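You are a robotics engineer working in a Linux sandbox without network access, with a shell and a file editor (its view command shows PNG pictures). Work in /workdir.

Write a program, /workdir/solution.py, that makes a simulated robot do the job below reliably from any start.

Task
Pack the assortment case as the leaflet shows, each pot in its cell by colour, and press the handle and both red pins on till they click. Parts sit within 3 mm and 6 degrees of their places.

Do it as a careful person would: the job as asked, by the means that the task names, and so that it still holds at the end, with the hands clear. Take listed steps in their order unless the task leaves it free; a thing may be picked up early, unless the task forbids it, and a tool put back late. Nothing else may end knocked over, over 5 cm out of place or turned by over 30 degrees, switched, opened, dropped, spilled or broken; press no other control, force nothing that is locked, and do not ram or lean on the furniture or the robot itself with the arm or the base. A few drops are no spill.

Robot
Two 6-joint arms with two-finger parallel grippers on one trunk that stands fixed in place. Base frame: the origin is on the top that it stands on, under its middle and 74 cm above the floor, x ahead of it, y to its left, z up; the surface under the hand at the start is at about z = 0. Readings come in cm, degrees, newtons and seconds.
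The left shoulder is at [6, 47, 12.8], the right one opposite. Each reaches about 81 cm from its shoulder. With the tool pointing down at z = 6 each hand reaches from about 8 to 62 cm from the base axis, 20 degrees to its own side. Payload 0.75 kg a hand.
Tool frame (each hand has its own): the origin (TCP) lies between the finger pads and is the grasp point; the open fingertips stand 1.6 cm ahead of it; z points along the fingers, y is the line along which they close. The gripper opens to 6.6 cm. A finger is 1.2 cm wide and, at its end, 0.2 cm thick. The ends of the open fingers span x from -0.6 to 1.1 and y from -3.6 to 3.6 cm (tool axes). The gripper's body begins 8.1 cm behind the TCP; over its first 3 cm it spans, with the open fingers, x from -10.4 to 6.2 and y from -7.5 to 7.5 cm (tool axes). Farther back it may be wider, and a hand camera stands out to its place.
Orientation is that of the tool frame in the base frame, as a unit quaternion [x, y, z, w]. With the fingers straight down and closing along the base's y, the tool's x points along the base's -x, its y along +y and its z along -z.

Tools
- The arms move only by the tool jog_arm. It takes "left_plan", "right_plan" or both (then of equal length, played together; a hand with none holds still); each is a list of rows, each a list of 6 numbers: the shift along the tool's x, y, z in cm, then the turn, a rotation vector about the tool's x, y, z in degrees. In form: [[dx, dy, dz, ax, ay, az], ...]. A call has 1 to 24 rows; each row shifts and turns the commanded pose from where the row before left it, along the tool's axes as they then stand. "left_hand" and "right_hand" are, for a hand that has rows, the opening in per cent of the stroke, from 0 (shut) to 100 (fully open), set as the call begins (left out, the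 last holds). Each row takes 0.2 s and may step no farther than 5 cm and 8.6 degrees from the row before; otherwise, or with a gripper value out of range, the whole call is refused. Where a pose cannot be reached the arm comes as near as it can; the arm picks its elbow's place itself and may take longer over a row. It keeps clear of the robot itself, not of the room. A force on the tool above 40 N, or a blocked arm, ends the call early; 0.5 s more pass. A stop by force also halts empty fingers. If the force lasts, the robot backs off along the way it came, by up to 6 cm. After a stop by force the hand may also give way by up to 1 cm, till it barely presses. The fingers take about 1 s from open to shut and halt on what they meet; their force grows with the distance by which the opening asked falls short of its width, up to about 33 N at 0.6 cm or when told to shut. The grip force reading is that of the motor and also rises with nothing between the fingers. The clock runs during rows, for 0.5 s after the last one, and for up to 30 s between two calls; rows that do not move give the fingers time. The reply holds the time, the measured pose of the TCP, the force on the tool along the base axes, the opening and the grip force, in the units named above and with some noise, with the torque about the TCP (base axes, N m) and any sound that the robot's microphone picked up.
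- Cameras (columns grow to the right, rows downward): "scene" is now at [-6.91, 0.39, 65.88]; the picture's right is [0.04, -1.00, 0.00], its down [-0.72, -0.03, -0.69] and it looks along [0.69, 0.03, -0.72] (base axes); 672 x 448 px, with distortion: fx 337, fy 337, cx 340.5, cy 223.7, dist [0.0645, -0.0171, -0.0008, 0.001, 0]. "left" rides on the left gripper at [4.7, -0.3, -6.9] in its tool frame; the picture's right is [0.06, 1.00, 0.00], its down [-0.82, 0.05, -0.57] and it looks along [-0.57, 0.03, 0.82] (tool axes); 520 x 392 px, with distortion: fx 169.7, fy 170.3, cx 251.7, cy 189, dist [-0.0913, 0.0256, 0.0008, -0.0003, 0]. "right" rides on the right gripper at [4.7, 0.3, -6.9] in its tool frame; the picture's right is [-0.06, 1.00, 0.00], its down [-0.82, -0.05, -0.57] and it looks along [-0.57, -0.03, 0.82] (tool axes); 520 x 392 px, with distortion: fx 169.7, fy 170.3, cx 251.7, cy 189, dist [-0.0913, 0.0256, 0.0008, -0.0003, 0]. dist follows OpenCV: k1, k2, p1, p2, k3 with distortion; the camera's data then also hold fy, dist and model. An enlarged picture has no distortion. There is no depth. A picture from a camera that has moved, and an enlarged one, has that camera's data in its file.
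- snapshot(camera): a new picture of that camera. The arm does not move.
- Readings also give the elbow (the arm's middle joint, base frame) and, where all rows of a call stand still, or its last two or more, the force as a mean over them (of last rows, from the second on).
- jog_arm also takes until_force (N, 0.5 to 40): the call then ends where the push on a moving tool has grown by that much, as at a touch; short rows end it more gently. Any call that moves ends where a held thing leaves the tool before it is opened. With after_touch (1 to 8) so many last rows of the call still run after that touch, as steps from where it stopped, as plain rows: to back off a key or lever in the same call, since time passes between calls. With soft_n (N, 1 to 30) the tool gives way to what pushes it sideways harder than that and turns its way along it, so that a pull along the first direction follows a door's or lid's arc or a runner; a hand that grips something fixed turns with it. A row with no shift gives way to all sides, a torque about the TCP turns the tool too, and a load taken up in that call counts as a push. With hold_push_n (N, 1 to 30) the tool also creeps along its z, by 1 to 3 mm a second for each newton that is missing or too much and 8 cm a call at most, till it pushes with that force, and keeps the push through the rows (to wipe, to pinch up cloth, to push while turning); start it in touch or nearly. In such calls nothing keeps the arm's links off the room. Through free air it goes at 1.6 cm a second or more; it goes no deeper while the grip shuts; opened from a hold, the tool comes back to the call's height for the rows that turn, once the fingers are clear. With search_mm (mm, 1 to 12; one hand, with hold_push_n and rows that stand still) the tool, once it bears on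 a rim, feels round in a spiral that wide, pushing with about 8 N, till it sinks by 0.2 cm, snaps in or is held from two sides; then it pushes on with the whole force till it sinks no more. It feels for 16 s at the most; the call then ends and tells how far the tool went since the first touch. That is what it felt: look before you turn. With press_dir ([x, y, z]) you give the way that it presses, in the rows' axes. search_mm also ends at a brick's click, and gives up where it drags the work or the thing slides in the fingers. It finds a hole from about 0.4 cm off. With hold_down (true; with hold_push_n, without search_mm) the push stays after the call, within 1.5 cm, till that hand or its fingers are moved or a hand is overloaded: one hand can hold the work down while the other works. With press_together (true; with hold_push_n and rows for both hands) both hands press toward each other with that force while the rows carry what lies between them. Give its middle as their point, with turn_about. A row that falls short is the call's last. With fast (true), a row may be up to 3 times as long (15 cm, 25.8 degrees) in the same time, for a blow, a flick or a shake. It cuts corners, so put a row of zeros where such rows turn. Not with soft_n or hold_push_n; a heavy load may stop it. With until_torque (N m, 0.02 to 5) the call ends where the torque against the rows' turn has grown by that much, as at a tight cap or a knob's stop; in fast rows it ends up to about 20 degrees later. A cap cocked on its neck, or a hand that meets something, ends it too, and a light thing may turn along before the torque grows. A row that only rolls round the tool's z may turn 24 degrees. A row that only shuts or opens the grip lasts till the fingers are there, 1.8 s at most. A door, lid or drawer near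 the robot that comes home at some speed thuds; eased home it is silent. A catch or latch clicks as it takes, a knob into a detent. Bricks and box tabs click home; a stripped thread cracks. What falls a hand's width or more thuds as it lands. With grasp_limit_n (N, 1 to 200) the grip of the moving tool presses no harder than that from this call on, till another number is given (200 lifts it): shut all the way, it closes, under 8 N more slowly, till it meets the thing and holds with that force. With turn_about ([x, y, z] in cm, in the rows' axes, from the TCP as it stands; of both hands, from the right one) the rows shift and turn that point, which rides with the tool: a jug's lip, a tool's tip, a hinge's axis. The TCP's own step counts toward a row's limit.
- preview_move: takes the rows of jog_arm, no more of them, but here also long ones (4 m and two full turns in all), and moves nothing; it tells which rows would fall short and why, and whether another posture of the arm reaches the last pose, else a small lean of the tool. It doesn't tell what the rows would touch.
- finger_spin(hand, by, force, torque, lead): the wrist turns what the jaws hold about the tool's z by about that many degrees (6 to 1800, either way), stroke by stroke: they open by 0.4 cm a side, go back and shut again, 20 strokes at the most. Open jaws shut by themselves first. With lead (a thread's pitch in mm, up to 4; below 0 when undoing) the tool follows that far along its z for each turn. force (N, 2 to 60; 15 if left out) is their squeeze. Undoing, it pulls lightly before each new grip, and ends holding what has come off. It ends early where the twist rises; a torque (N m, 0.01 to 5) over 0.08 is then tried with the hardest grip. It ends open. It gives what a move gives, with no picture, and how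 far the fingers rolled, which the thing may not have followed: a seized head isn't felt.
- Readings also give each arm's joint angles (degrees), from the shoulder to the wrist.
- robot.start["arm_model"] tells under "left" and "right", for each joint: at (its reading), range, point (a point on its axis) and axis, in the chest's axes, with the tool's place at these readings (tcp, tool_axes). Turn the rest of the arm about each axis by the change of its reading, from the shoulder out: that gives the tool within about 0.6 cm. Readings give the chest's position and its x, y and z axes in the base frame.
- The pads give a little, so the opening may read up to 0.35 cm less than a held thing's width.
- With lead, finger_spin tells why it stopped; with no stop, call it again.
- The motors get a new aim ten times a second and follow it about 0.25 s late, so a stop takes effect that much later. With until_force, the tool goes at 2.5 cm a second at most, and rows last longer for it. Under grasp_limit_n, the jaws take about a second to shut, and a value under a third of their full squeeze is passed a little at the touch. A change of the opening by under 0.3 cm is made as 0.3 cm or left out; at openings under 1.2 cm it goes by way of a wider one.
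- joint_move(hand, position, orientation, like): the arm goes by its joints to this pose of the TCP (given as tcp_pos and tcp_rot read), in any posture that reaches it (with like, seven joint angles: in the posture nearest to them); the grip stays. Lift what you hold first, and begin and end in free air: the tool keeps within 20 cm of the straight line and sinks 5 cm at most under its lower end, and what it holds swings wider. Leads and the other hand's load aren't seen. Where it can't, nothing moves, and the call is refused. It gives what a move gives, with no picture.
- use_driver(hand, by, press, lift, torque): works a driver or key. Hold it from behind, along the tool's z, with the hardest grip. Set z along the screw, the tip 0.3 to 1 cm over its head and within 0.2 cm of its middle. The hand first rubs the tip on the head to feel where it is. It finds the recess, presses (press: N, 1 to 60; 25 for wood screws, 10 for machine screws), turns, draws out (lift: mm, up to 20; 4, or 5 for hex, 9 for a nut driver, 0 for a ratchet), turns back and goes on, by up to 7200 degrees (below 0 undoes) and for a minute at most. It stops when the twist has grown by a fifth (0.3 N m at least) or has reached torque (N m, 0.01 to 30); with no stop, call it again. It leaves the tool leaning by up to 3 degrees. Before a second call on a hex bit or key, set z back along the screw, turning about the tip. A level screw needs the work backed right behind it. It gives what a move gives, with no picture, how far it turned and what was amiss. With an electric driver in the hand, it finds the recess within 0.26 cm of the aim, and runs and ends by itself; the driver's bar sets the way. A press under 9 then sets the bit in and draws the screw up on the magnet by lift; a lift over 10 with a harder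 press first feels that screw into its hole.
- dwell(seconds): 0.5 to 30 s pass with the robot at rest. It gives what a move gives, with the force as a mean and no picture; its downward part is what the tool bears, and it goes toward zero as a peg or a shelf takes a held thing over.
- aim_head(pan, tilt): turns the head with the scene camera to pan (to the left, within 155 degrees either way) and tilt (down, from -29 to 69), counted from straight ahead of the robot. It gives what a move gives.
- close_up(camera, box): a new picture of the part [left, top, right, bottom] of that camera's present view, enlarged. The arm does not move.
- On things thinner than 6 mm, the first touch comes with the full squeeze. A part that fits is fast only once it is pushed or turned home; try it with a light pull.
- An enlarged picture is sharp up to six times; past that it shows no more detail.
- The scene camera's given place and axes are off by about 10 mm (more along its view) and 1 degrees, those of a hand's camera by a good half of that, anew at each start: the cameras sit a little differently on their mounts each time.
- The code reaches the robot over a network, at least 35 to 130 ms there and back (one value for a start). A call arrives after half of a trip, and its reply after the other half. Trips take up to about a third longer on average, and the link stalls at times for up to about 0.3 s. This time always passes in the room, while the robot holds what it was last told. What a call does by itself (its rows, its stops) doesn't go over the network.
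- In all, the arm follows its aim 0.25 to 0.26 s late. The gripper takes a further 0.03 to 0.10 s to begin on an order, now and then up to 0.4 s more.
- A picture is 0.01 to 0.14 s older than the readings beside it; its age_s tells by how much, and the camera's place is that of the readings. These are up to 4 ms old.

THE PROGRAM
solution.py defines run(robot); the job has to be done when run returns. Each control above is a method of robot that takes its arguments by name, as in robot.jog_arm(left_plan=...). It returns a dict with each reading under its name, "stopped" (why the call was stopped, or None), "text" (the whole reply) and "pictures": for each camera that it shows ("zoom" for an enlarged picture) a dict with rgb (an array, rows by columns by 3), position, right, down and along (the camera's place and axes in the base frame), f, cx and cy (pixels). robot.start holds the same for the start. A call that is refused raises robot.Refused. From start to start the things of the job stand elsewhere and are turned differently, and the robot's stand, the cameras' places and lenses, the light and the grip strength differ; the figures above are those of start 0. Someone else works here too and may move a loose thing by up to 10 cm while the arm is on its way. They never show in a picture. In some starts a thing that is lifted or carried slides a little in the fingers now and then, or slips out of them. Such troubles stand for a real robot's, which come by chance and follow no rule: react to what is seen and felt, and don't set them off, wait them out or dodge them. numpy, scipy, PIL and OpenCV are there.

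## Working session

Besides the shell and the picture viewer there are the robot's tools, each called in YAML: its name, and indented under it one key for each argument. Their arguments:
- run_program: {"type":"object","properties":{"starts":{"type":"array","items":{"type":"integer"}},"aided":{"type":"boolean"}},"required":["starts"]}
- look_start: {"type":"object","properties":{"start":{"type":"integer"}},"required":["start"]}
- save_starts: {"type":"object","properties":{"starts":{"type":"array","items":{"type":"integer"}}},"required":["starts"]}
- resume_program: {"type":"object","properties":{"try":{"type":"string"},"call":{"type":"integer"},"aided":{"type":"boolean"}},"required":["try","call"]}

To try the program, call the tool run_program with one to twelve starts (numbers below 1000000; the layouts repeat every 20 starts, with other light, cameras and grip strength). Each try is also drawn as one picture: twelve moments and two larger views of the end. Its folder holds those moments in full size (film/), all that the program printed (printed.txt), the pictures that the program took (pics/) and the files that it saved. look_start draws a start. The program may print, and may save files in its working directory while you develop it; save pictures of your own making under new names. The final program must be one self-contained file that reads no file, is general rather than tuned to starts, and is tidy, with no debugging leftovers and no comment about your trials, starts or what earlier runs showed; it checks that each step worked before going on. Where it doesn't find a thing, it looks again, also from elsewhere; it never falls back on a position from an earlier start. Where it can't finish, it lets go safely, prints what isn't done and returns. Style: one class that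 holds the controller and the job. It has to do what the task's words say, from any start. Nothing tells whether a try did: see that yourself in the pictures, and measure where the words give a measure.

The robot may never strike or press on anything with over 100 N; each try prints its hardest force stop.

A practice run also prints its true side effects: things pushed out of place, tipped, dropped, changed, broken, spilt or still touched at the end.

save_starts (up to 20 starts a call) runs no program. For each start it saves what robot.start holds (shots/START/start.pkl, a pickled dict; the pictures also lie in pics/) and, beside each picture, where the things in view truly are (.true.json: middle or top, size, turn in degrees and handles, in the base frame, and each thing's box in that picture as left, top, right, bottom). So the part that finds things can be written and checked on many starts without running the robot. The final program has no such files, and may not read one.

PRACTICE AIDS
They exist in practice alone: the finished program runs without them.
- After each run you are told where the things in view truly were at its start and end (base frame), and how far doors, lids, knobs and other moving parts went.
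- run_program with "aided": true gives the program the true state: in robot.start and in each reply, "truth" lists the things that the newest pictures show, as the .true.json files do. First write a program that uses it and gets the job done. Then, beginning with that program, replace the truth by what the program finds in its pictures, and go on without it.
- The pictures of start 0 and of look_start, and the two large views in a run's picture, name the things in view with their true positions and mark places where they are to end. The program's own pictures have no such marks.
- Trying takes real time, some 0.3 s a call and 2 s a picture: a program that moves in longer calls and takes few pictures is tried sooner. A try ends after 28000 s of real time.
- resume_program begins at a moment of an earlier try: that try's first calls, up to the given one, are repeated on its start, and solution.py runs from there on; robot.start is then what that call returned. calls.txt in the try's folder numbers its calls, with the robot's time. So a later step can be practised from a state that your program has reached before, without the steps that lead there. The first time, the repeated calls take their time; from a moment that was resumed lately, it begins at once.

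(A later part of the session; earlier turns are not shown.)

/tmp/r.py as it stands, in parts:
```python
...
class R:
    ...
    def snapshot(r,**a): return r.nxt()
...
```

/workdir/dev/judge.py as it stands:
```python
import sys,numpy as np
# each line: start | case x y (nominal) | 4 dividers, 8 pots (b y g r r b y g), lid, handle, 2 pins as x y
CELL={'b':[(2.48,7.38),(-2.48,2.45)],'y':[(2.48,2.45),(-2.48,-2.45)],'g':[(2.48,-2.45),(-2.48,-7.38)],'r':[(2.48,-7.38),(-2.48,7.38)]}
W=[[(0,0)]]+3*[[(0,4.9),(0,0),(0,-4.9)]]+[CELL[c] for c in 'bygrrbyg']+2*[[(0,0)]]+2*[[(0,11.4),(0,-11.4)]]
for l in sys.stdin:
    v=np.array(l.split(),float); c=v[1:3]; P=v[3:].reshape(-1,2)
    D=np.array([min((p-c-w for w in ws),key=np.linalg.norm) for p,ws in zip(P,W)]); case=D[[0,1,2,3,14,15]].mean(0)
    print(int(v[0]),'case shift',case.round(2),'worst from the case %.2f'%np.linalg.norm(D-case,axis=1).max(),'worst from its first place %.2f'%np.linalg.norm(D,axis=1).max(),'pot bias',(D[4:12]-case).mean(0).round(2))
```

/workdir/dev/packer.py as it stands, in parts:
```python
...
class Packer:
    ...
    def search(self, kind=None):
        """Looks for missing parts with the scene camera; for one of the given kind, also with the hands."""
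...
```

run_program:
  starts: [210,211,212,213,214,215,216,217,218,219]

```text
start 210: the program ran to its end; ended at 963 s after 696 calls; force stops 0; side effects: none; picture: runs/020_start210/film.png
truly, at the start (base frame, cm): long divider middle [47.0, 28.5, 2.3], turned -90.0 degrees; short divider middle [37.0, 31.5, 2.3], turned 0.0 degrees; short divider middle [37.0, 27.5, 2.3], turned 0.0 degrees; short divider middle [37.0, 23.5, 2.3], turned 0.0 degrees; blue-lidded pot middle [39.0, -21.5, 3.6], turned -90.0 degrees; yellow-lidded pot middle [32.6, -15.3, 3.6], turned -90.0 degrees; green-lidded pot middle [45.4, -21.5, 3.6], turned -90.0 degrees; red-lidded pot middle [28.8, -30.0, 3.4], turned -43.0 degrees; red-lidded pot middle [43.7, -36.4, 1.6], turned -158.0 degrees; blue-lidded pot middle [38.5, -31.9, 3.4], turned 30.0 degrees; yellow-lidded pot middle [32.6, -21.5, 3.6], turned -90.0 degrees; green-lidded pot middle [39.0, -15.3, 3.6], turned -90.0 degrees; clear case lid middle [44.0, 3.0, 3.2], turned -90.0 degrees; black case handle middle [23.4, 21.9, 1.6], turned -88.0 degrees; red locking pin middle [26.5, -18.7, 4.4], turned -90.0 degrees; red locking pin middle [26.5, -24.3, 4.4], turned -90.0 degrees
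truly, at the end (base frame, cm): long divider middle [31.1, 2.9, 2.5], turned -90.0 degrees; short divider middle [31.1, 7.8, 2.5], turned 0.0 degrees; short divider middle [31.1, 2.9, 2.5], turned 0.0 degrees; short divider middle [31.1, -1.9, 2.5], turned 0.0 degrees; blue-lidded pot middle [33.5, 10.3, 3.8], turned -31.0 degrees; yellow-lidded pot middle [33.5, 5.3, 3.8], turned -75.0 degrees; green-lidded pot middle [28.7, -4.3, 3.8], turned -1.0 degrees; red-lidded pot middle [33.6, -4.4, 3.8], turned -15.0 degrees; red-lidded pot middle [28.6, 10.5, 3.8], turned 30.0 degrees; blue-lidded pot middle [28.6, 5.4, 3.8], turned 59.0 degrees; yellow-lidded pot middle [28.7, 0.4, 3.8], turned -90.0 degrees; green-lidded pot middle [33.5, 0.5, 3.8], turned -75.0 degrees; clear case lid middle [31.1, 2.9, 5.6], turned -90.0 degrees; black case handle middle [31.1, 2.9, 8.8], turned 91.0 degrees; red locking pin middle [31.1, 14.3, 5.3], turned -43.0 degrees; red locking pin middle [31.1, -8.5, 5.3], turned -48.0 degrees
The case is packed, closed and pinned.

start 211: the program ran to its end; ended at 1014 s after 714 calls; force stops 0; side effects: none; picture: runs/020_start211/film.png
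truly, at the start (base frame, cm): long divider middle [47.0, 28.5, 2.3], turned -90.0 degrees; short divider middle [37.0, 31.5, 2.3], turned 0.0 degrees; short divider middle [37.0, 27.5, 2.3], turned 0.0 degrees; short divider middle [37.0, 23.5, 2.3], turned 0.0 degrees; blue-lidded pot middle [39.0, -21.5, 3.6], turned -90.0 degrees; yellow-lidded pot middle [32.6, -15.3, 3.6], turned -90.0 degrees; green-lidded pot middle [45.4, -21.5, 3.6], turned -90.0 degrees; red-lidded pot middle [34.9, -36.6, 1.6], turned -7.0 degrees; red-lidded pot middle [49.0, -36.7, 1.6], turned -1.0 degrees; blue-lidded pot middle [39.0, -27.7, 3.6], turned -90.0 degrees; yellow-lidded pot middle [32.6, -21.5, 3.6], turned -90.0 degrees; green-lidded pot middle [39.0, -15.3, 3.6], turned -90.0 degrees; clear case lid middle [44.0, 3.0, 3.2], turned -90.0 degrees; black case handle middle [24.1, 18.2, 1.7], turned -172.0 degrees; red locking pin middle [26.5, -18.7, 4.4], turned -90.0 degrees; red locking pin middle [26.5, -24.3, 4.4], turned -90.0 degrees
truly, at the end (base frame, cm): long divider middle [31.1, 2.9, 2.5], turned -90.0 degrees; short divider middle [31.1, 7.8, 2.5], turned 0.0 degrees; short divider middle [31.0, 2.9, 2.5], turned 0.0 degrees; short divider middle [31.0, -2.0, 2.5], turned 0.0 degrees; blue-lidded pot middle [33.6, 10.3, 3.8], turned 90.0 degrees; yellow-lidded pot middle [33.6, 5.4, 3.8], turned -107.0 degrees; green-lidded pot middle [28.5, -4.5, 3.8], turned 14.0 degrees; red-lidded pot middle [33.6, -4.4, 3.8], turned -79.0 degrees; red-lidded pot middle [28.6, 10.4, 3.8], turned -115.0 degrees; blue-lidded pot middle [28.6, 5.4, 3.8], turned -76.0 degrees; yellow-lidded pot middle [28.5, 0.5, 3.8], turned -180.0 degrees; green-lidded pot middle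 [33.6, 0.4, 3.8], turned -75.0 degrees; clear case lid middle [31.2, 2.9, 5.6], turned -90.0 degrees; black case handle middle [31.2, 2.9, 8.8], turned -90.0 degrees; red locking pin middle [31.1, 14.3, 5.3], turned -134.0 degrees; red locking pin middle [31.1, -8.4, 5.3], turned -45.0 degrees
The case is packed, closed and pinned.

start 212: the program ran to its end; ended at 1011 s after 741 calls; force stops 0; side effects: none; picture: runs/020_start212/film.png
truly, at the start (base frame, cm): long divider middle [47.0, 38.5, 2.3], turned -90.0 degrees; short divider middle [37.0, 41.5, 2.3], turned 0.0 degrees; short divider middle [37.0, 37.5, 2.3], turned 0.0 degrees; short divider middle [37.0, 33.5, 2.3], turned 0.0 degrees; blue-lidded pot middle [39.0, -11.5, 3.6], turned -90.0 degrees; yellow-lidded pot middle [32.6, -5.3, 3.6], turned -90.0 degrees; green-lidded pot middle [45.4, -11.5, 3.6], turned -90.0 degrees; red-lidded pot middle [32.6, -17.7, 3.6], turned -90.0 degrees; red-lidded pot middle [49.0, -20.8, 3.4], turned -102.0 degrees; blue-lidded pot middle [40.9, -21.9, 3.4], turned -148.0 degrees; yellow-lidded pot middle [32.6, -11.5, 3.6], turned -90.0 degrees; green-lidded pot middle [39.0, -5.3, 3.6], turned -90.0 degrees; clear case lid middle [44.0, 13.0, 3.2], turned -90.0 degrees; black case handle middle [23.7, 35.6, 1.7], turned -161.0 degrees; red locking pin middle [26.5, -8.7, 4.4], turned -90.0 degrees; red locking pin middle [26.5, -14.3, 4.4], turned -90.0 degrees
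truly, at the end (base frame, cm): long divider middle [31.2, 12.9, 2.5], turned -90.0 degrees; short divider middle [31.2, 17.8, 2.5], turned 0.0 degrees; short divider middle [31.1, 12.9, 2.5], turned 0.0 degrees; short divider middle [31.1, 8.1, 2.5], turned 0.0 degrees; blue-lidded pot middle [33.5, 20.3, 3.8], turned -44.0 degrees; yellow-lidded pot middle [33.5, 15.4, 3.8], turned -91.0 degrees; green-lidded pot middle [28.7, 5.6, 3.8], turned -90.0 degrees; red-lidded pot middle [33.6, 5.5, 3.8], turned -90.0 degrees; red-lidded pot middle [28.7, 20.3, 3.8], turned -13.0 degrees; blue-lidded pot middle [28.7, 15.5, 3.8], turned -163.0 degrees; yellow-lidded pot middle [28.7, 10.5, 3.8], turned -90.0 degrees; green-lidded pot middle [33.6, 10.4, 3.8], turned -91.0 degrees; clear case lid middle [31.2, 12.9, 5.6], turned -90.0 degrees; black case handle middle [31.2, 12.9, 8.8], turned 90.0 degrees; red locking pin middle [31.2, 24.3, 5.4], turned -103.0 degrees; red locking pin middle [31.1, 1.6, 5.3], turned -60.0 degrees
The case is packed, closed and pinned.

start 213: the program ran to its end; ended at 959 s after 698 calls; force stops 0; side effects: none; picture: runs/020_start213/film.png
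truly, at the start (base frame, cm): long divider middle [47.0, 28.5, 2.3], turned -90.0 degrees; short divider middle [37.0, 31.5, 2.3], turned 0.0 degrees; short divider middle [37.0, 27.5, 2.3], turned 0.0 degrees; short divider middle [37.0, 23.5, 2.3], turned 0.0 degrees; blue-lidded pot middle [39.0, -21.5, 3.6], turned -90.0 degrees; yellow-lidded pot middle [32.6, -15.3, 3.6], turned -90.0 degrees; green-lidded pot middle [45.4, -21.5, 3.6], turned -90.0 degrees; red-lidded pot middle [32.6, -27.7, 3.6], turned -90.0 degrees; red-lidded pot middle [46.0, -31.5, 3.4], turned -33.0 degrees; blue-lidded pot middle [39.0, -27.7, 3.6], turned -90.0 degrees; yellow-lidded pot middle [32.6, -21.5, 3.6], turned -90.0 degrees; green-lidded pot middle [39.0, -15.3, 3.6], turned -90.0 degrees; clear case lid middle [44.0, 3.0, 3.2], turned -90.0 degrees; black case handle middle [26.9, 36.0, 1.7], turned -17.0 degrees; red locking pin middle [26.5, -18.7, 4.4], turned -90.0 degrees; red locking pin middle [26.5, -24.3, 4.4], turned -90.0 degrees
truly, at the end (base frame, cm): long divider middle [31.1, 3.0, 2.5], turned -90.0 degrees; short divider middle [31.1, 7.9, 2.5], turned 0.0 degrees; short divider middle [31.1, 3.1, 2.5], turned 0.0 degrees; short divider middle [31.1, -1.8, 2.5], turned 0.0 degrees; blue-lidded pot middle [33.6, 10.4, 3.8], turned -30.0 degrees; yellow-lidded pot middle [33.6, 5.5, 3.8], turned -75.0 degrees; green-lidded pot middle [28.6, -4.2, 3.8], turned -75.0 degrees; red-lidded pot middle [33.7, -4.3, 3.8], turned -60.0 degrees; red-lidded pot middle [28.5, 10.4, 3.8], turned 42.0 degrees; blue-lidded pot middle [28.6, 5.5, 3.8], turned -76.0 degrees; yellow-lidded pot middle [28.7, 0.7, 3.8], turned -90.0 degrees; green-lidded pot middle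 [33.6, 0.6, 3.8], turned -75.0 degrees; clear case lid middle [31.1, 3.0, 5.6], turned -90.0 degrees; black case handle middle [31.1, 3.0, 8.8], turned 90.0 degrees; red locking pin middle [31.1, 14.4, 5.3], turned -12.0 degrees; red locking pin middle [31.1, -8.4, 5.3], turned -47.0 degrees
Trying again: the pin 1 does not go in.
Trying again: the pin 1 does not go in.
The case is packed, closed and pinned.

start 214: the program ran to its end; ended at 981 s after 684 calls; force stops 0; side effects: none; picture: runs/020_start214/film.png
truly, at the start (base frame, cm): long divider middle [42.0, 28.5, 2.3], turned -90.0 degrees; short divider middle [32.0, 31.5, 2.3], turned 0.0 degrees; short divider middle [32.0, 27.5, 2.3], turned 0.0 degrees; short divider middle [32.0, 23.5, 2.3], turned 0.0 degrees; blue-lidded pot middle [34.0, -21.5, 3.6], turned -90.0 degrees; yellow-lidded pot middle [27.6, -15.3, 3.6], turned -90.0 degrees; green-lidded pot middle [49.6, -20.6, 1.6], turned 88.0 degrees; red-lidded pot middle [27.6, -27.7, 3.6], turned -90.0 degrees; red-lidded pot middle [35.8, -35.6, 1.6], turned 1.0 degrees; blue-lidded pot middle [34.0, -27.7, 3.6], turned -90.0 degrees; yellow-lidded pot middle [27.6, -21.5, 3.6], turned -90.0 degrees; green-lidded pot middle [34.0, -15.3, 3.6], turned -90.0 degrees; clear case lid middle [39.0, 3.0, 3.2], turned -90.0 degrees; black case handle middle [23.7, 34.1, 1.7], turned 17.0 degrees; red locking pin middle [21.5, -18.7, 4.4], turned -90.0 degrees; red locking pin middle [21.5, -24.3, 4.4], turned -90.0 degrees
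truly, at the end (base frame, cm): long divider middle [26.1, 3.0, 2.5], turned -90.0 degrees; short divider middle [26.1, 7.8, 2.5], turned 0.0 degrees; short divider middle [26.1, 3.0, 2.5], turned 0.0 degrees; short divider middle [26.1, -2.0, 2.5], turned 0.0 degrees; blue-lidded pot middle [28.6, 10.3, 3.8], turned -75.0 degrees; yellow-lidded pot middle [28.6, 5.4, 3.8], turned -75.0 degrees; green-lidded pot middle [23.6, -4.4, 3.8], turned -34.0 degrees; red-lidded pot middle [28.6, -4.5, 3.8], turned -61.0 degrees; red-lidded pot middle [23.6, 10.3, 3.8], turned -33.0 degrees; blue-lidded pot middle [23.6, 5.5, 3.8], turned -77.0 degrees; yellow-lidded pot middle [23.7, 0.5, 3.8], turned -90.0 degrees; green-lidded pot middle [28.6, 0.6, 3.8], turned -75.0 degrees; clear case lid middle [26.2, 3.0, 5.6], turned -90.0 degrees; black case handle middle [26.2, 3.0, 8.8], turned -90.0 degrees; red locking pin middle [26.1, 14.3, 5.3], turned -134.0 degrees; red locking pin middle [26.1, -8.4, 5.3], turned -46.0 degrees
The case is packed, closed and pinned.

start 215: the program ran to its end; ended at 1033 s after 751 calls; force stops 0; side effects: none; picture: runs/020_start215/film.png
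truly, at the start (base frame, cm): long divider middle [47.0, 28.5, 2.3], turned -90.0 degrees; short divider middle [37.0, 31.5, 2.3], turned 0.0 degrees; short divider middle [37.0, 27.5, 2.3], turned 0.0 degrees; short divider middle [37.0, 23.5, 2.3], turned 0.0 degrees; blue-lidded pot middle [39.0, -21.5, 3.6], turned -90.0 degrees; yellow-lidded pot middle [32.6, -15.3, 3.6], turned -90.0 degrees; green-lidded pot middle [45.4, -21.5, 3.6], turned -90.0 degrees; red-lidded pot middle [30.9, -37.5, 2.0], turned -14.0 degrees; red-lidded pot middle [45.4, -27.7, 3.6], turned -90.0 degrees; blue-lidded pot middle [42.6, -37.0, 1.6], turned -179.0 degrees; yellow-lidded pot middle [32.6, -21.5, 3.6], turned -90.0 degrees; green-lidded pot middle [39.0, -15.3, 3.6], turned -90.0 degrees; clear case lid middle [44.0, 3.0, 3.2], turned -90.0 degrees; black case handle middle [23.3, 21.4, 1.6], turned -86.0 degrees; red locking pin middle [26.5, -18.7, 4.4], turned -90.0 degrees; red locking pin middle [26.5, -24.3, 4.4], turned -90.0 degrees
truly, at the end (base frame, cm): long divider middle [31.1, 2.9, 2.5], turned -90.0 degrees; short divider middle [31.1, 7.8, 2.5], turned 0.0 degrees; short divider middle [31.1, 2.9, 2.5], turned 0.0 degrees; short divider middle [31.1, -1.9, 2.5], turned 0.0 degrees; blue-lidded pot middle [33.5, 10.4, 3.8], turned -120.0 degrees; yellow-lidded pot middle [33.5, 5.3, 3.8], turned -89.0 degrees; green-lidded pot middle [28.6, -4.4, 3.8], turned -76.0 degrees; red-lidded pot middle [28.6, 10.3, 3.8], turned -124.0 degrees; red-lidded pot middle [33.6, -4.4, 3.8], turned -61.0 degrees; blue-lidded pot middle [28.6, 5.4, 3.8], turned 42.0 degrees; yellow-lidded pot middle [28.6, 0.5, 3.8], turned -90.0 degrees; green-lidded pot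 middle [33.6, 0.4, 3.8], turned -76.0 degrees; clear case lid middle [31.1, 2.9, 5.6], turned -90.0 degrees; black case handle middle [31.1, 2.9, 8.8], turned -90.0 degrees; red locking pin middle [31.1, 14.3, 5.3], turned -133.0 degrees; red locking pin middle [31.1, -8.5, 5.3], turned -45.0 degrees
Trying again: the lid 1 is not where it should be.
Trying again: there is no clear way for the arm.
The case is packed, closed and pinned.

start 216: the program ran to its end; ended at 1037 s after 715 calls; force stops 0; side effects: none; picture: runs/020_start216/film.png
truly, at the start (base frame, cm): long divider middle [47.0, 28.5, 2.3], turned -90.0 degrees; short divider middle [37.0, 31.5, 2.3], turned 0.0 degrees; short divider middle [37.0, 27.5, 2.3], turned 0.0 degrees; short divider middle [37.0, 23.5, 2.3], turned 0.0 degrees; blue-lidded pot middle [39.0, -21.5, 3.6], turned -90.0 degrees; yellow-lidded pot middle [32.6, -15.3, 3.6], turned -90.0 degrees; green-lidded pot middle [45.4, -21.5, 3.6], turned -90.0 degrees; red-lidded pot middle [37.2, -32.9, 3.4], turned 158.0 degrees; red-lidded pot middle [45.8, -32.0, 3.4], turned 164.0 degrees; blue-lidded pot middle [39.0, -27.7, 3.6], turned -90.0 degrees; yellow-lidded pot middle [32.6, -21.5, 3.6], turned -90.0 degrees; green-lidded pot middle [39.0, -15.3, 3.6], turned -90.0 degrees; clear case lid middle [44.0, 3.0, 3.2], turned -90.0 degrees; black case handle middle [26.0, 29.0, 1.7], turned 160.0 degrees; red locking pin middle [26.5, -18.7, 4.4], turned -90.0 degrees; red locking pin middle [26.5, -24.3, 4.4], turned -90.0 degrees
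truly, at the end (base frame, cm): long divider middle [31.1, 2.9, 2.5], turned -90.0 degrees; short divider middle [31.1, 7.9, 2.5], turned 0.0 degrees; short divider middle [31.1, 2.9, 2.5], turned 0.0 degrees; short divider middle [31.1, -2.0, 2.5], turned 0.0 degrees; blue-lidded pot middle [33.6, 10.2, 3.8], turned -120.0 degrees; yellow-lidded pot middle [33.6, 5.3, 3.8], turned -89.0 degrees; green-lidded pot middle [28.6, -4.5, 3.8], turned -76.0 degrees; red-lidded pot middle [33.6, -4.6, 3.8], turned -173.0 degrees; red-lidded pot middle [28.6, 10.2, 3.8], turned -133.0 degrees; blue-lidded pot middle [28.6, 5.3, 3.8], turned -76.0 degrees; yellow-lidded pot middle [28.6, 0.4, 3.8], turned -90.0 degrees; green-lidded pot middle [33.6, 0.4, 3.8], turned -90.0 degrees; clear case lid middle [31.1, 3.0, 5.6], turned -90.0 degrees; black case handle middle [31.1, 3.0, 8.8], turned 90.0 degrees; red locking pin middle [31.1, 14.4, 5.3], turned 153.0 degrees; red locking pin middle [31.1, -8.4, 5.3], turned -44.0 degrees
Trying again: the red pot 2 sits askew.
Trying again: the pin 1 does not go in.
The case is packed, closed and pinned.

start 217: the program ran to its end; ended at 1007 s after 738 calls; force stops 0; side effects: none; picture: runs/020_start217/film.png
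truly, at the start (base frame, cm): long divider middle [47.0, 28.5, 2.3], turned -90.0 degrees; short divider middle [37.0, 31.5, 2.3], turned 0.0 degrees; short divider middle [37.0, 27.5, 2.3], turned 0.0 degrees; short divider middle [37.0, 23.5, 2.3], turned 0.0 degrees; blue-lidded pot middle [39.0, -21.5, 3.6], turned -90.0 degrees; yellow-lidded pot middle [32.6, -15.3, 3.6], turned -90.0 degrees; green-lidded pot middle [45.4, -21.5, 3.6], turned -90.0 degrees; red-lidded pot middle [30.9, -35.8, 1.6], turned 178.0 degrees; red-lidded pot middle [47.3, -31.8, 3.4], turned -24.0 degrees; blue-lidded pot middle [38.4, -31.6, 3.4], turned -173.0 degrees; yellow-lidded pot middle [32.6, -21.5, 3.6], turned -90.0 degrees; green-lidded pot middle [39.0, -15.3, 3.6], turned -90.0 degrees; clear case lid middle [44.0, 3.0, 3.2], turned -90.0 degrees; black case handle middle [28.0, 30.9, 1.7], turned 103.0 degrees; red locking pin middle [26.5, -18.7, 4.4], turned -90.0 degrees; red locking pin middle [26.5, -24.3, 4.4], turned -90.0 degrees
truly, at the end (base frame, cm): long divider middle [31.2, 3.0, 2.5], turned -90.0 degrees; short divider middle [31.2, 7.9, 2.5], turned 0.0 degrees; short divider middle [31.2, 3.0, 2.5], turned 0.0 degrees; short divider middle [31.2, -1.9, 2.5], turned 180.0 degrees; blue-lidded pot middle [33.6, 10.3, 3.8], turned -120.0 degrees; yellow-lidded pot middle [33.6, 5.4, 3.8], turned -106.0 degrees; green-lidded pot middle [28.7, -4.3, 3.8], turned -78.0 degrees; red-lidded pot middle [28.7, 10.4, 3.8], turned 72.0 degrees; red-lidded pot middle [33.6, -4.4, 3.8], turned 8.0 degrees; blue-lidded pot middle [28.6, 5.4, 3.8], turned -146.0 degrees; yellow-lidded pot middle [28.7, 0.5, 3.8], turned 0.0 degrees; green-lidded pot middle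 [33.7, 0.6, 3.8], turned -42.0 degrees; clear case lid middle [31.2, 2.9, 5.6], turned -90.0 degrees; black case handle middle [31.2, 2.9, 8.8], turned 90.0 degrees; red locking pin middle [31.2, 14.4, 5.3], turned -134.0 degrees; red locking pin middle [31.2, -8.4, 5.3], turned -46.0 degrees
Trying again: the green pot 1 has slipped out.
Trying again: something holds up the right hand.
The case is packed, closed and pinned.

start 218: the program ran to its end; ended at 1120 s after 789 calls; force stops 0; side effects: none; picture: runs/020_start218/film.png
truly, at the start (base frame, cm): long divider middle [47.0, 28.5, 2.3], turned -90.0 degrees; short divider middle [37.0, 31.5, 2.3], turned 0.0 degrees; short divider middle [37.0, 27.5, 2.3], turned 0.0 degrees; short divider middle [37.0, 23.5, 2.3], turned 0.0 degrees; blue-lidded pot middle [39.0, -21.5, 3.6], turned -90.0 degrees; yellow-lidded pot middle [32.6, -15.3, 3.6], turned -90.0 degrees; green-lidded pot middle [45.4, -21.5, 3.6], turned -90.0 degrees; red-lidded pot middle [30.5, -36.6, 1.6], turned -170.0 degrees; red-lidded pot middle [46.2, -37.5, 2.0], turned -129.0 degrees; blue-lidded pot middle [39.0, -37.1, 1.6], turned 176.0 degrees; yellow-lidded pot middle [32.6, -21.5, 3.6], turned -90.0 degrees; green-lidded pot middle [39.0, -15.3, 3.6], turned -90.0 degrees; clear case lid middle [44.0, 3.0, 3.2], turned -90.0 degrees; black case handle middle [22.4, 28.4, 1.3], turned 90.0 degrees; red locking pin middle [26.5, -18.7, 4.4], turned -90.0 degrees; red locking pin middle [26.5, -24.3, 4.4], turned -90.0 degrees
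truly, at the end (base frame, cm): long divider middle [31.1, 3.0, 2.5], turned -90.0 degrees; short divider middle [31.1, 7.9, 2.5], turned 0.0 degrees; short divider middle [31.1, 3.1, 2.5], turned 0.0 degrees; short divider middle [31.1, -1.9, 2.5], turned 0.0 degrees; blue-lidded pot middle [33.7, 10.4, 3.8], turned -120.0 degrees; yellow-lidded pot middle [33.7, 5.4, 3.8], turned -90.0 degrees; green-lidded pot middle [28.7, -4.3, 3.8], turned -76.0 degrees; red-lidded pot middle [33.6, -4.2, 3.8], turned -144.0 degrees; red-lidded pot middle [28.6, 10.5, 3.8], turned -179.0 degrees; blue-lidded pot middle [28.6, 5.5, 3.8], turned 26.0 degrees; yellow-lidded pot middle [28.7, 0.7, 3.8], turned -98.0 degrees; green-lidded pot middle [33.6, 0.7, 3.8], turned -90.0 degrees; clear case lid middle [31.1, 3.0, 5.6], turned -90.0 degrees; black case handle middle [31.1, 3.0, 8.8], turned 90.0 degrees; red locking pin middle [31.1, 14.4, 5.3], turned -133.0 degrees; red locking pin middle [31.1, -8.4, 5.3], turned -45.0 degrees
Trying again: the short divider 1 does not go down.
Trying again: something holds up the right hand.
The case is packed, closed and pinned.

start 219: the program ran to its end; ended at 969 s after 703 calls; force stops 0; side effects: none; picture: runs/020_start219/film.png
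truly, at the start (base frame, cm): long divider middle [47.0, 28.5, 2.3], turned -90.0 degrees; short divider middle [37.0, 31.5, 2.3], turned 0.0 degrees; short divider middle [37.0, 27.5, 2.3], turned 0.0 degrees; short divider middle [37.0, 23.5, 2.3], turned 0.0 degrees; blue-lidded pot middle [39.0, -21.5, 3.6], turned -90.0 degrees; yellow-lidded pot middle [32.6, -15.3, 3.6], turned -90.0 degrees; green-lidded pot middle [45.4, -21.5, 3.6], turned -90.0 degrees; red-lidded pot middle [32.6, -27.7, 3.6], turned -90.0 degrees; red-lidded pot middle [47.2, -31.6, 3.4], turned 146.0 degrees; blue-lidded pot middle [38.4, -31.7, 3.4], turned -101.0 degrees; yellow-lidded pot middle [32.6, -21.5, 3.6], turned -90.0 degrees; green-lidded pot middle [39.0, -15.3, 3.6], turned -90.0 degrees; clear case lid middle [44.0, 3.0, 3.2], turned -90.0 degrees; black case handle middle [24.5, 18.8, 1.7], turned 178.0 degrees; red locking pin middle [26.5, -18.7, 4.4], turned -90.0 degrees; red locking pin middle [26.5, -24.3, 4.4], turned -90.0 degrees
truly, at the end (base frame, cm): long divider middle [31.1, 3.0, 2.5], turned -90.0 degrees; short divider middle [31.1, 7.8, 2.5], turned 0.0 degrees; short divider middle [31.1, 3.0, 2.5], turned 0.0 degrees; short divider middle [31.1, -1.9, 2.5], turned 0.0 degrees; blue-lidded pot middle [33.7, 10.3, 3.8], turned -36.0 degrees; yellow-lidded pot middle [33.5, 5.4, 3.8], turned -75.0 degrees; green-lidded pot middle [28.7, -4.4, 3.8], turned -76.0 degrees; red-lidded pot middle [33.5, -4.4, 3.8], turned -62.0 degrees; red-lidded pot middle [28.5, 10.3, 3.8], turned -173.0 degrees; blue-lidded pot middle [28.6, 5.3, 3.8], turned -72.0 degrees; yellow-lidded pot middle [28.7, 0.4, 3.8], turned 180.0 degrees; green-lidded pot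 middle [33.7, 0.5, 3.8], turned 176.0 degrees; clear case lid middle [31.2, 3.0, 5.6], turned -90.0 degrees; black case handle middle [31.2, 3.0, 8.8], turned -90.0 degrees; red locking pin middle [31.1, 14.4, 5.3], turned -106.0 degrees; red locking pin middle [31.2, -8.4, 5.3], turned -46.0 degrees
Trying again: the green pot 1 has slipped out.
The case is packed, closed and pinned.
```

```bash
cd /workdir && cmp solution.py runs/020_start210/solution.py && echo "same file as run" && cp solution.py /tmp/final_020.py && python3 dev/judge.py <<'EOF'
210 31.2 3.0 31.1 2.9 31.1 7.8 31.1 2.9 31.1 -1.9 33.5 10.3 33.5 5.3 28.7 -4.3 33.6 -4.4 28.6 10.5 28.6 5.4 28.7 0.4 33.5 0.5 31.1 2.9 31.1 2.9 31.1 14.3 31.1 -8.5
211 31.2 3.0 31.1 2.9 31.1 7.8 31.0 2.9 31.0 -2.0 33.6 10.3 33.6 5.4 28.5 -4.5 33.6 -4.4 28.6 10.4 28.6 5.4 28.5 0.5 33.6 0.4 31.2 2.9 31.2 2.9 31.1 14.3 31.1 -8.4
212 31.2 13.0 31.2 12.9 31.2 17.8 31.1 12.9 31.1 8.1 33.5 20.3 33.5 15.4 28.7 5.6 33.6 5.5 28.7 20.3 28.7 15.5 28.7 10.5 33.6 10.4 31.2 12.9 31.2 12.9 31.2 24.3 31.1 1.6
213 31.2 3.0 31.1 3.0 31.1 7.9 31.1 3.1 31.1 -1.8 33.6 10.4 33.6 5.5 28.6 -4.2 33.7 -4.3 28.5 10.4 28.6 5.5 28.7 0.7 33.6 0.6 31.1 3.0 31.1 3.0 31.1 14.4 31.1 -8.4
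214 26.2 3.0 26.1 3.0 26.1 7.8 26.1 3.0 26.1 -2.0 28.6 10.3 28.6 5.4 23.6 -4.4 28.6 -4.5 23.6 10.3 23.6 5.5 23.7 0.5 28.6 0.6 26.2 3.0 26.2 3.0 26.1 14.3 26.1 -8.4
215 31.2 3.0 31.1 2.9 31.1 7.8 31.1 2.9 31.1 -1.9 33.5 10.4 33.5 5.3 28.6 -4.4 28.6 10.3 33.6 -4.4 28.6 5.4 28.6 0.5 33.6 0.4 31.1 2.9 31.1 2.9 31.1 14.3 31.1 -8.5
216 31.2 3.0 31.1 2.9 31.1 7.9 31.1 2.9 31.1 -2.0 33.6 10.2 33.6 5.3 28.6 -4.5 33.6 -4.6 28.6 10.2 28.6 5.3 28.6 0.4 33.6 0.4 31.1 3.0 31.1 3.0 31.1 14.4 31.1 -8.4
217 31.2 3.0 31.2 3.0 31.2 7.9 31.2 3.0 31.2 -1.9 33.6 10.3 33.6 5.4 28.7 -4.3 28.7 10.4 33.6 -4.4 28.6 5.4 28.7 0.5 33.7 0.6 31.2 2.9 31.2 2.9 31.2 14.4 31.2 -8.4
218 31.2 3.0 31.1 3.0 31.1 7.9 31.1 3.1 31.1 -1.9 33.7 10.4 33.7 5.4 28.7 -4.3 33.6 -4.2 28.6 10.5 28.6 5.5 28.7 0.7 33.6 0.7 31.1 3.0 31.1 3.0 31.1 14.4 31.1 -8.4
219 31.2 3.0 31.1 3.0 31.1 7.8 31.1 3.0 31.1 -1.9 33.7 10.3 33.5 5.4 28.7 -4.4 33.5 -4.4 28.5 10.3 28.6 5.3 28.7 0.4 33.7 0.5 31.2 3.0 31.2 3.0 31.1 14.4 31.2 -8.4
EOF
ls runs/020_start212 runs/020_start212/film; head -5 runs/020_start212/calls.txt | cut -c1-300; for s in 210 211 212 213 214 215 216 217 218 219; do echo "$s: clicks $(grep -ciE 'snap\b|click' runs/020_start$s/calls.txt) thuds $(grep -ci thud runs/020_start$s/calls.txt)"; done
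```

```text
same file as run
210 case shift [-0.1  -0.08] worst from the case 0.20 worst from its first place 0.23 pot bias [-0.01  0.05]
211 case shift [-0.13 -0.08] worst from the case 0.13 worst from its first place 0.25 pot bias [0.01 0.02]
212 case shift [-0.05 -0.07] worst from the case 0.13 worst from its first place 0.20 pot bias [-0.03  0.  ]
213 case shift [-0.1   0.03] worst from the case 0.15 worst from its first place 0.22 pot bias [0.01 0.04]
214 case shift [-0.1  -0.05] worst from the case 0.11 worst from its first place 0.14 pot bias [0.01 0.01]
215 case shift [-0.1  -0.08] worst from the case 0.13 worst from its first place 0.23 pot bias [-0.03  0.02]
216 case shift [-0.1  -0.05] worst from the case 0.17 worst from its first place 0.23 pot bias [ 0.   -0.11]
217 case shift [0. 0.] worst from the case 0.13 worst from its first place 0.13 pot bias [-0.05 -0.01]
218 case shift [-0.1   0.02] worst from the case 0.16 worst from its first place 0.20 pot bias [0.05 0.07]
219 case shift [-0.08 -0.02] worst from the case 0.15 worst from its first place 0.23 pot bias [-0.   -0.06]
runs/020_start212:
calls.txt
film
film.png
pics
printed.txt
solution.py

runs/020_start212/film:
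00_0s.png
01_38s.png
02_79s.png
03_125s.png
04_175s.png
05_250s.png
06_313s.png
07_435s.png
08_610s.png
09_763s.png
10_893s.png
11_1011s.png
1 0.8 s joint_move
2 6.2 s jog_arm
3 7.1 s jog_arm
4 7.9 s joint_move
5 13.4 s jog_arm
210: clicks 0 thuds 0
211: clicks 0 thuds 0
212: clicks 0 thuds 0
213: clicks 0 thuds 0
214: clicks 0 thuds 0
215: clicks 0 thuds 0
216: clicks 0 thuds 0
217: clicks 0 thuds 0
218: clicks 0 thuds 0
219: clicks 0 thuds 0
```

View /workdir/runs/020_start212/film.png

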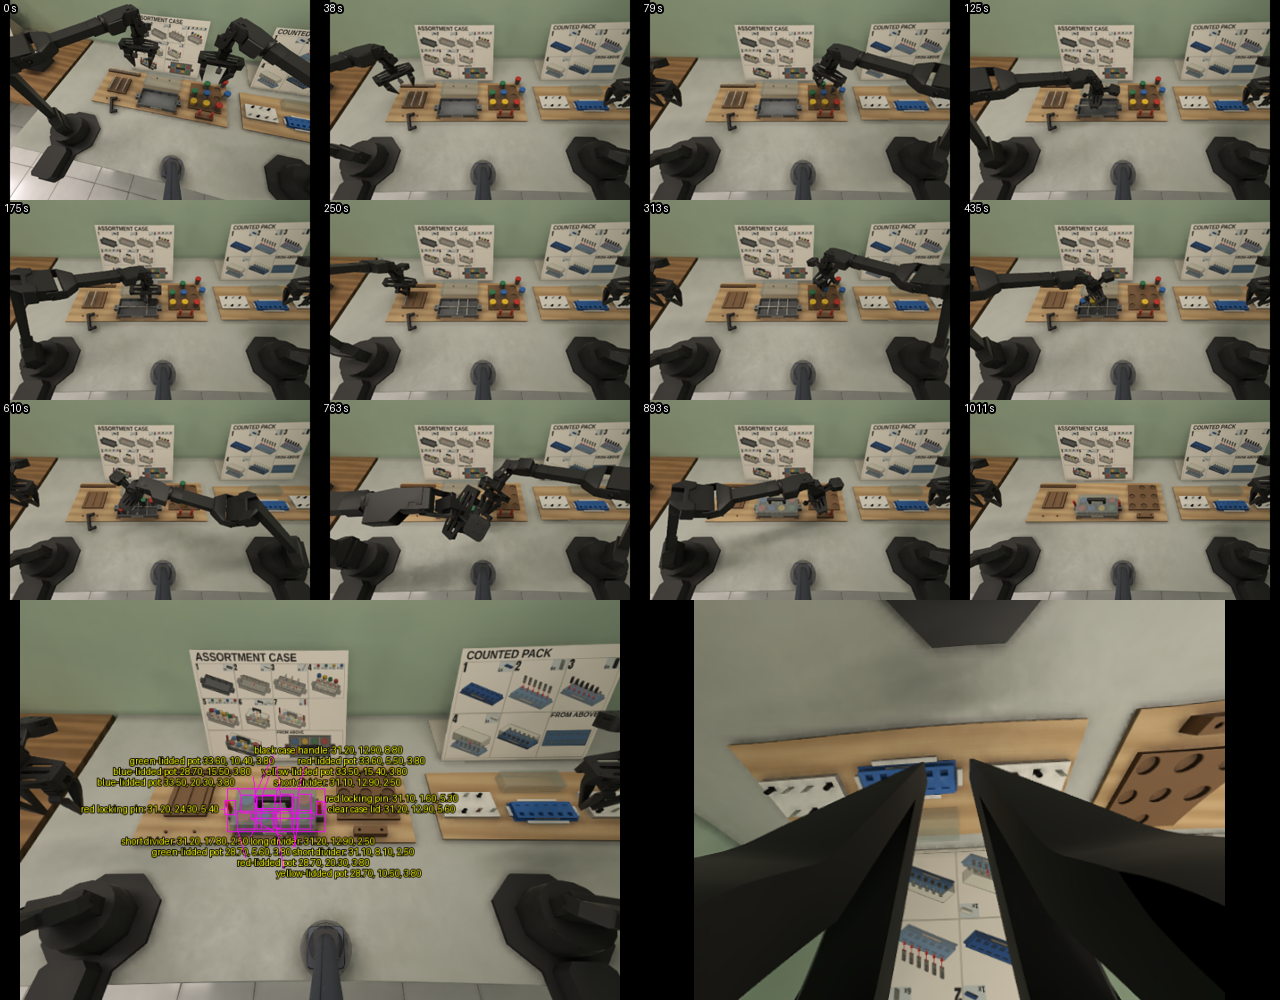

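View /workdir/runs/020_start217/film.png

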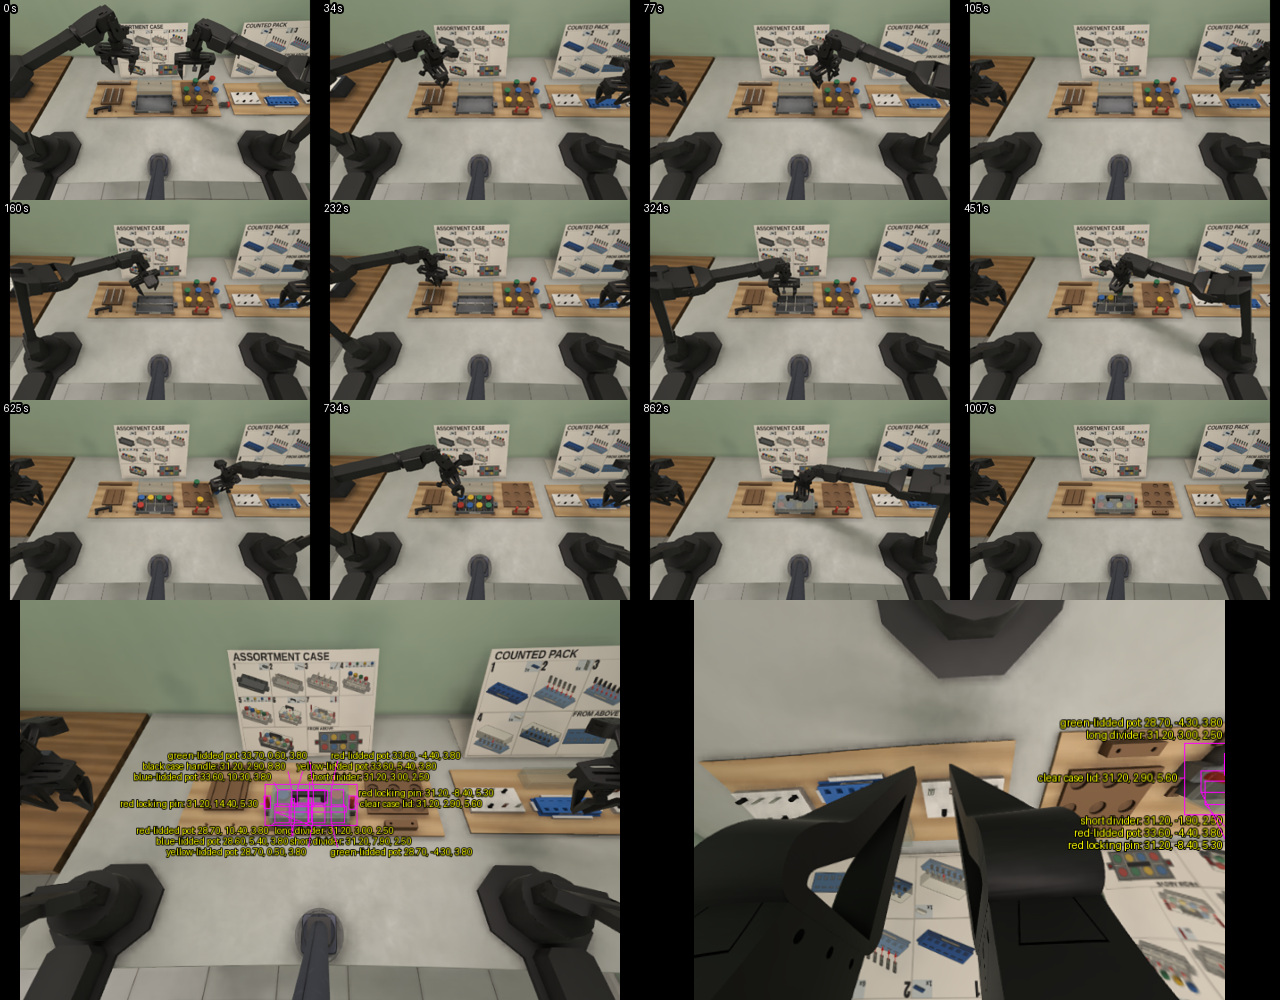

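```bash
cd /workdir && grep -h "heard" runs/0*/log.txt | sed -E 's/^ *[0-9]+ //' | sort | uniq -c | sort -rn | head; echo; python3 - <<'EOF'
import glob,pickle,re,collections
out=[]
for f in sorted(glob.glob('runs/0*/log.txt')):
    L=open(f).read().split('\n'); inpin=False; clicked=False
    for l in L:
        if l.startswith('====='): inpin=' pin ' in l; clicked=False
        if inpin and 'heard' in l and re.search('snap|click',l): clicked=True
        m=re.search(r'pin \d.* true \[\s*([-\d.]+)\s+([-\d.]+)\s+([-\d.]+)\s*\]',l)
        if inpin and m and abs(float(m[1]))<.5 and abs(abs(float(m[2]))-11.4)<.5 and float(m[3])<6.0: out.append((clicked,float(m[3])))
print('after a click',sorted(collections.Counter(z for c,z in out if c).items()))
print('before a click',sorted(collections.Counter(z for c,z in out if not c).items()))
EOF
tail -75 runs/020_start212/calls.txt | tr '\n' ';'; ls runs/020_start212/pics | tail -40 | tr '\n' ' '
```

```text
     99 jog_arm stopped None ['heard: snap']
      1 jog_arm stopped None ['heard: thud']
      1 jog_arm stopped None ['heard: pop', 'stops so far: 1, the hardest at 40 N']

after a click [(5.3, 109)]
before a click []
667 907.1 s snapshot;668 907.2 s close_up;669 907.3 s close_up;670 908.8 s jog_arm;671 909.8 s jog_arm;672 910.8 s jog_arm;673 913.0 s jog_arm;674 915.4 s jog_arm;675 916.9 s jog_arm;676 918.5 s jog_arm;677 919.5 s jog_arm;678 920.5 s jog_arm;679 922.1 s jog_arm;680 923.7 s jog_arm;681 925.3 s jog_arm;682 926.2 s jog_arm;683 927.2 s jog_arm;684 928.2 s jog_arm;685 931.0 s jog_arm;686 931.1 s snapshot;687 931.2 s close_up;688 931.2 s close_up;689 937.2 s jog_arm;690 938.2 s jog_arm;691 943.6 s jog_arm;692 945.8 s jog_arm;693 945.9 s snapshot;694 946.0 s close_up;695 948.2 s jog_arm;696 948.3 s snapshot;697 948.4 s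 close_up;698 950.4 s jog_arm;699 951.6 s jog_arm;700 953.8 s jog_arm;701 953.9 s snapshot;702 954.0 s close_up;703 954.0 s close_up;704 959.4 s jog_arm;705 959.5 s snapshot;706 959.6 s close_up;707 959.7 s close_up;708 962.4 s jog_arm;709 962.5 s snapshot;710 962.6 s close_up;711 962.7 s close_up;712 964.6 s jog_arm;713 964.7 s snapshot;714 964.8 s close_up;715 964.9 s close_up;716 967.8 s jog_arm;717 970.1 s jog_arm;718 971.7 s jog_arm;719 973.3 s jog_arm;720 974.3 s jog_arm;721 975.3 s jog_arm;722 976.9 s jog_arm;723 978.5 s jog_arm;724 980.0 s jog_arm;725 981.0 s jog_arm;726 982.0 s jog_arm;727 983.3 s jog_arm;728 986.1 s jog_arm;729 986.1 s snapshot;730 986.2 s close_up;731 986.3 s close_up;732 992.2 s jog_arm;733 995.0 s jog_arm;734 996.4 s jog_arm;735 1001.8 s jog_arm;736 1003.0 s jog_arm;737 1003.0 s snapshot;738 1003.1 s close_up;739 1003.2 s close_up;740 1009.4 s jog_arm;741 1010.6 s jog_arm;749_right.json 749_right.png 750_zoom.json 750_zoom.png 754_right.json 754_right.png 755_zoom.json 755_zoom.png 756_zoom.json 756_zoom.png 758_right.json 758_right.png 759_zoom.json 759_zoom.png 760_zoom.json 760_zoom.png 762_right.json 762_right.png 763_zoom.json 763_zoom.png 764_zoom.json 764_zoom.png 766_right.json 766_right.png 767_zoom.json 767_zoom.png 768_zoom.json 768_zoom.png 782_right.json 782_right.png 783_zoom.json 783_zoom.png 784_zoom.json 784_zoom.png 791_left.json 791_left.png 792_zoom.json 792_zoom.png 793_zoom.json 793_zoom.png 
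```

```bash
cd /workdir && ls runs/020_start212/pics/*.png | tail -36 | xargs -n1 basename | tr '\n' ' '; python3 - <<'EOF'
import cv2,glob,numpy as np
fs=sorted(glob.glob('/workdir/runs/020_start212/pics/*.png'))
pick=[f for f in fs if f.split('/')[-1][:3] in ('736','737','738','783','784','792','793','735')]
print(pick)
ims=[]
for f in pick[:9]:
    im=cv2.resize(cv2.imread(f),(520,392)); cv2.putText(im,f.split('/')[-1],(4,16),0,.55,(0,255,255),1); ims.append(im)
while len(ims)%3: ims.append(np.zeros_like(ims[0]))
cv2.imwrite('/tmp/pin212.png',np.vstack([np.hstack(ims[i:i+3]) for i in range(0,len(ims),3)]))
EOF
cat dev/e3.py; sed -n 645,668p runs/020_start212/calls.txt | tr '\n' ';'
```

```text
707_zoom.png 708_zoom.png 711_left.png 712_zoom.png 713_zoom.png 715_left.png 716_zoom.png 717_zoom.png 719_left.png 720_zoom.png 721_zoom.png 738_left.png 739_zoom.png 740_zoom.png 746_right.png 747_zoom.png 749_right.png 750_zoom.png 754_right.png 755_zoom.png 756_zoom.png 758_right.png 759_zoom.png 760_zoom.png 762_right.png 763_zoom.png 764_zoom.png 766_right.png 767_zoom.png 768_zoom.png 782_right.png 783_zoom.png 784_zoom.png 791_left.png 792_zoom.png 793_zoom.png ['/workdir/runs/020_start212/pics/738_left.png', '/workdir/runs/020_start212/pics/783_zoom.png', '/workdir/runs/020_start212/pics/784_zoom.png', '/workdir/runs/020_start212/pics/792_zoom.png', '/workdir/runs/020_start212/pics/793_zoom.png']
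def trial(p):
    if PART != slice(0,None):
        f=p.steps; p.steps=lambda c: f(c)[PART]
    p.pack()
PART=slice(0,None); MOST=10
645 885.1 s jog_arm;646 885.2 s snapshot;647 885.3 s close_up;648 887.7 s jog_arm;649 887.8 s snapshot;650 887.8 s close_up;651 890.0 s jog_arm;652 891.2 s jog_arm;653 893.3 s jog_arm;654 893.4 s snapshot;655 893.5 s close_up;656 893.6 s close_up;657 899.3 s jog_arm;658 901.9 s jog_arm;659 902.0 s snapshot;660 902.1 s close_up;661 902.2 s close_up;662 904.9 s jog_arm;663 905.0 s snapshot;664 905.1 s close_up;665 905.2 s close_up;666 907.1 s jog_arm;667 907.1 s snapshot;668 907.2 s close_up;
```

View /tmp/pin212.png

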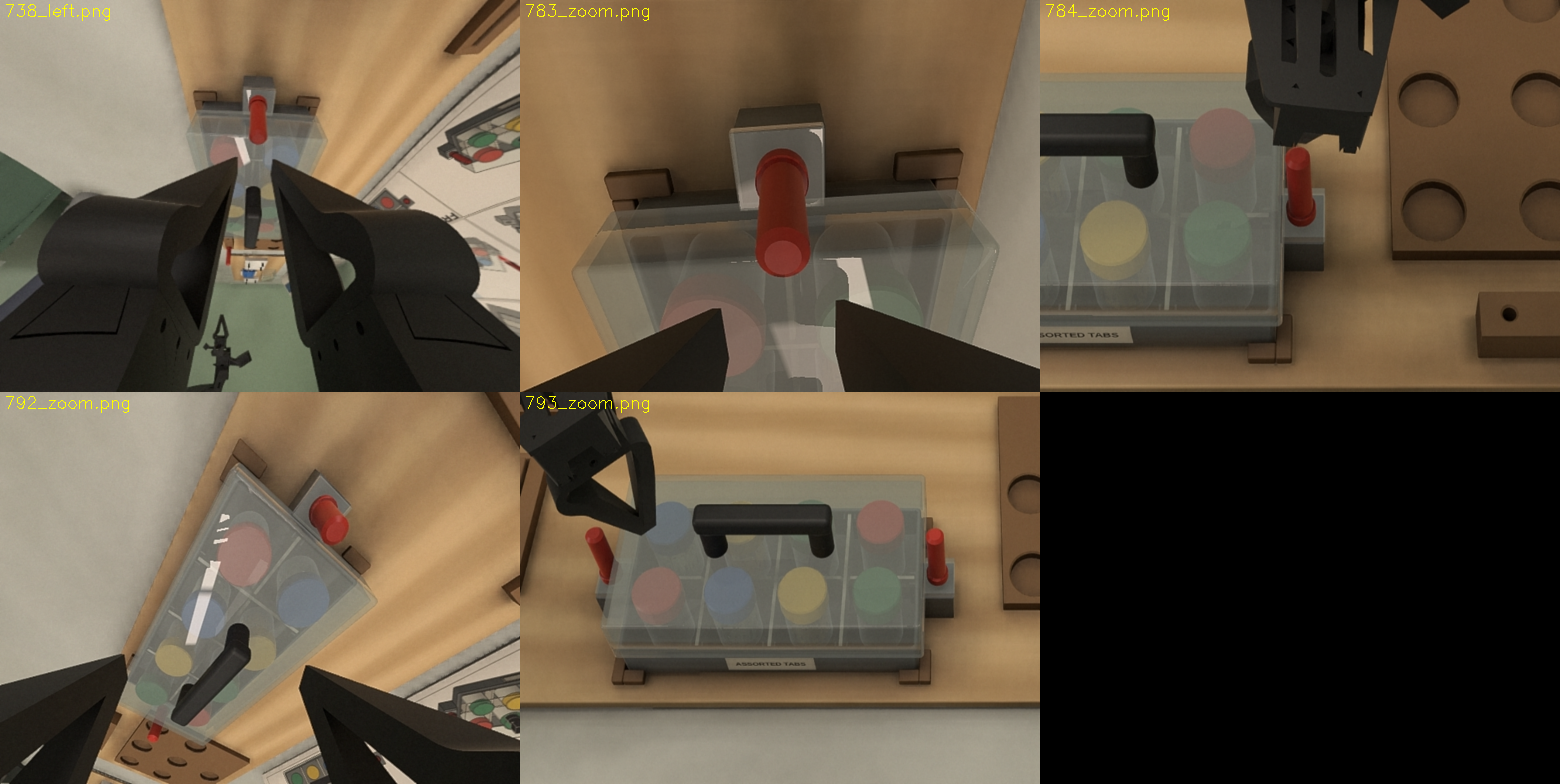

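```bash
cd /workdir && cmp solution.py /tmp/final_020.py && cat > solution.py <<'EOF'
import numpy as np
from scipy.spatial.transform import Rotation
def run(robot):
    r = robot.start
    print("heard at this call:", [l for l in r["text"].split("\n") if "heard" in l])
    def show(tag):
        t = robot.snapshot(camera="scene").get("truth") or []
        print(tag, "tcp z", r["left_tcp_pos"][2], "Fz", r["left_force"][2], "grip", r["left_grip_width"],
              [(x["name"][:9], x["centre"][1], x["centre"][2]) for x in t if "pin" in x["name"] or "lid" in x["name"].split() or "long" in x["name"]],
              [l for l in r["text"].split("\n") if "heard" in l])
    show("start")
    z0 = r["left_tcp_pos"][2]
    for k in range(24):
        up = Rotation.from_quat(r["left_tcp_rot"]).inv().apply([0, 0, 0.3])
        r = robot.jog_arm(left_plan=[[*map(float, up), 0, 0, 0]])
        show(k)
        if r["left_tcp_pos"][2] > z0 + 0.8:
            break
EOF
```

```text
(no output)
```

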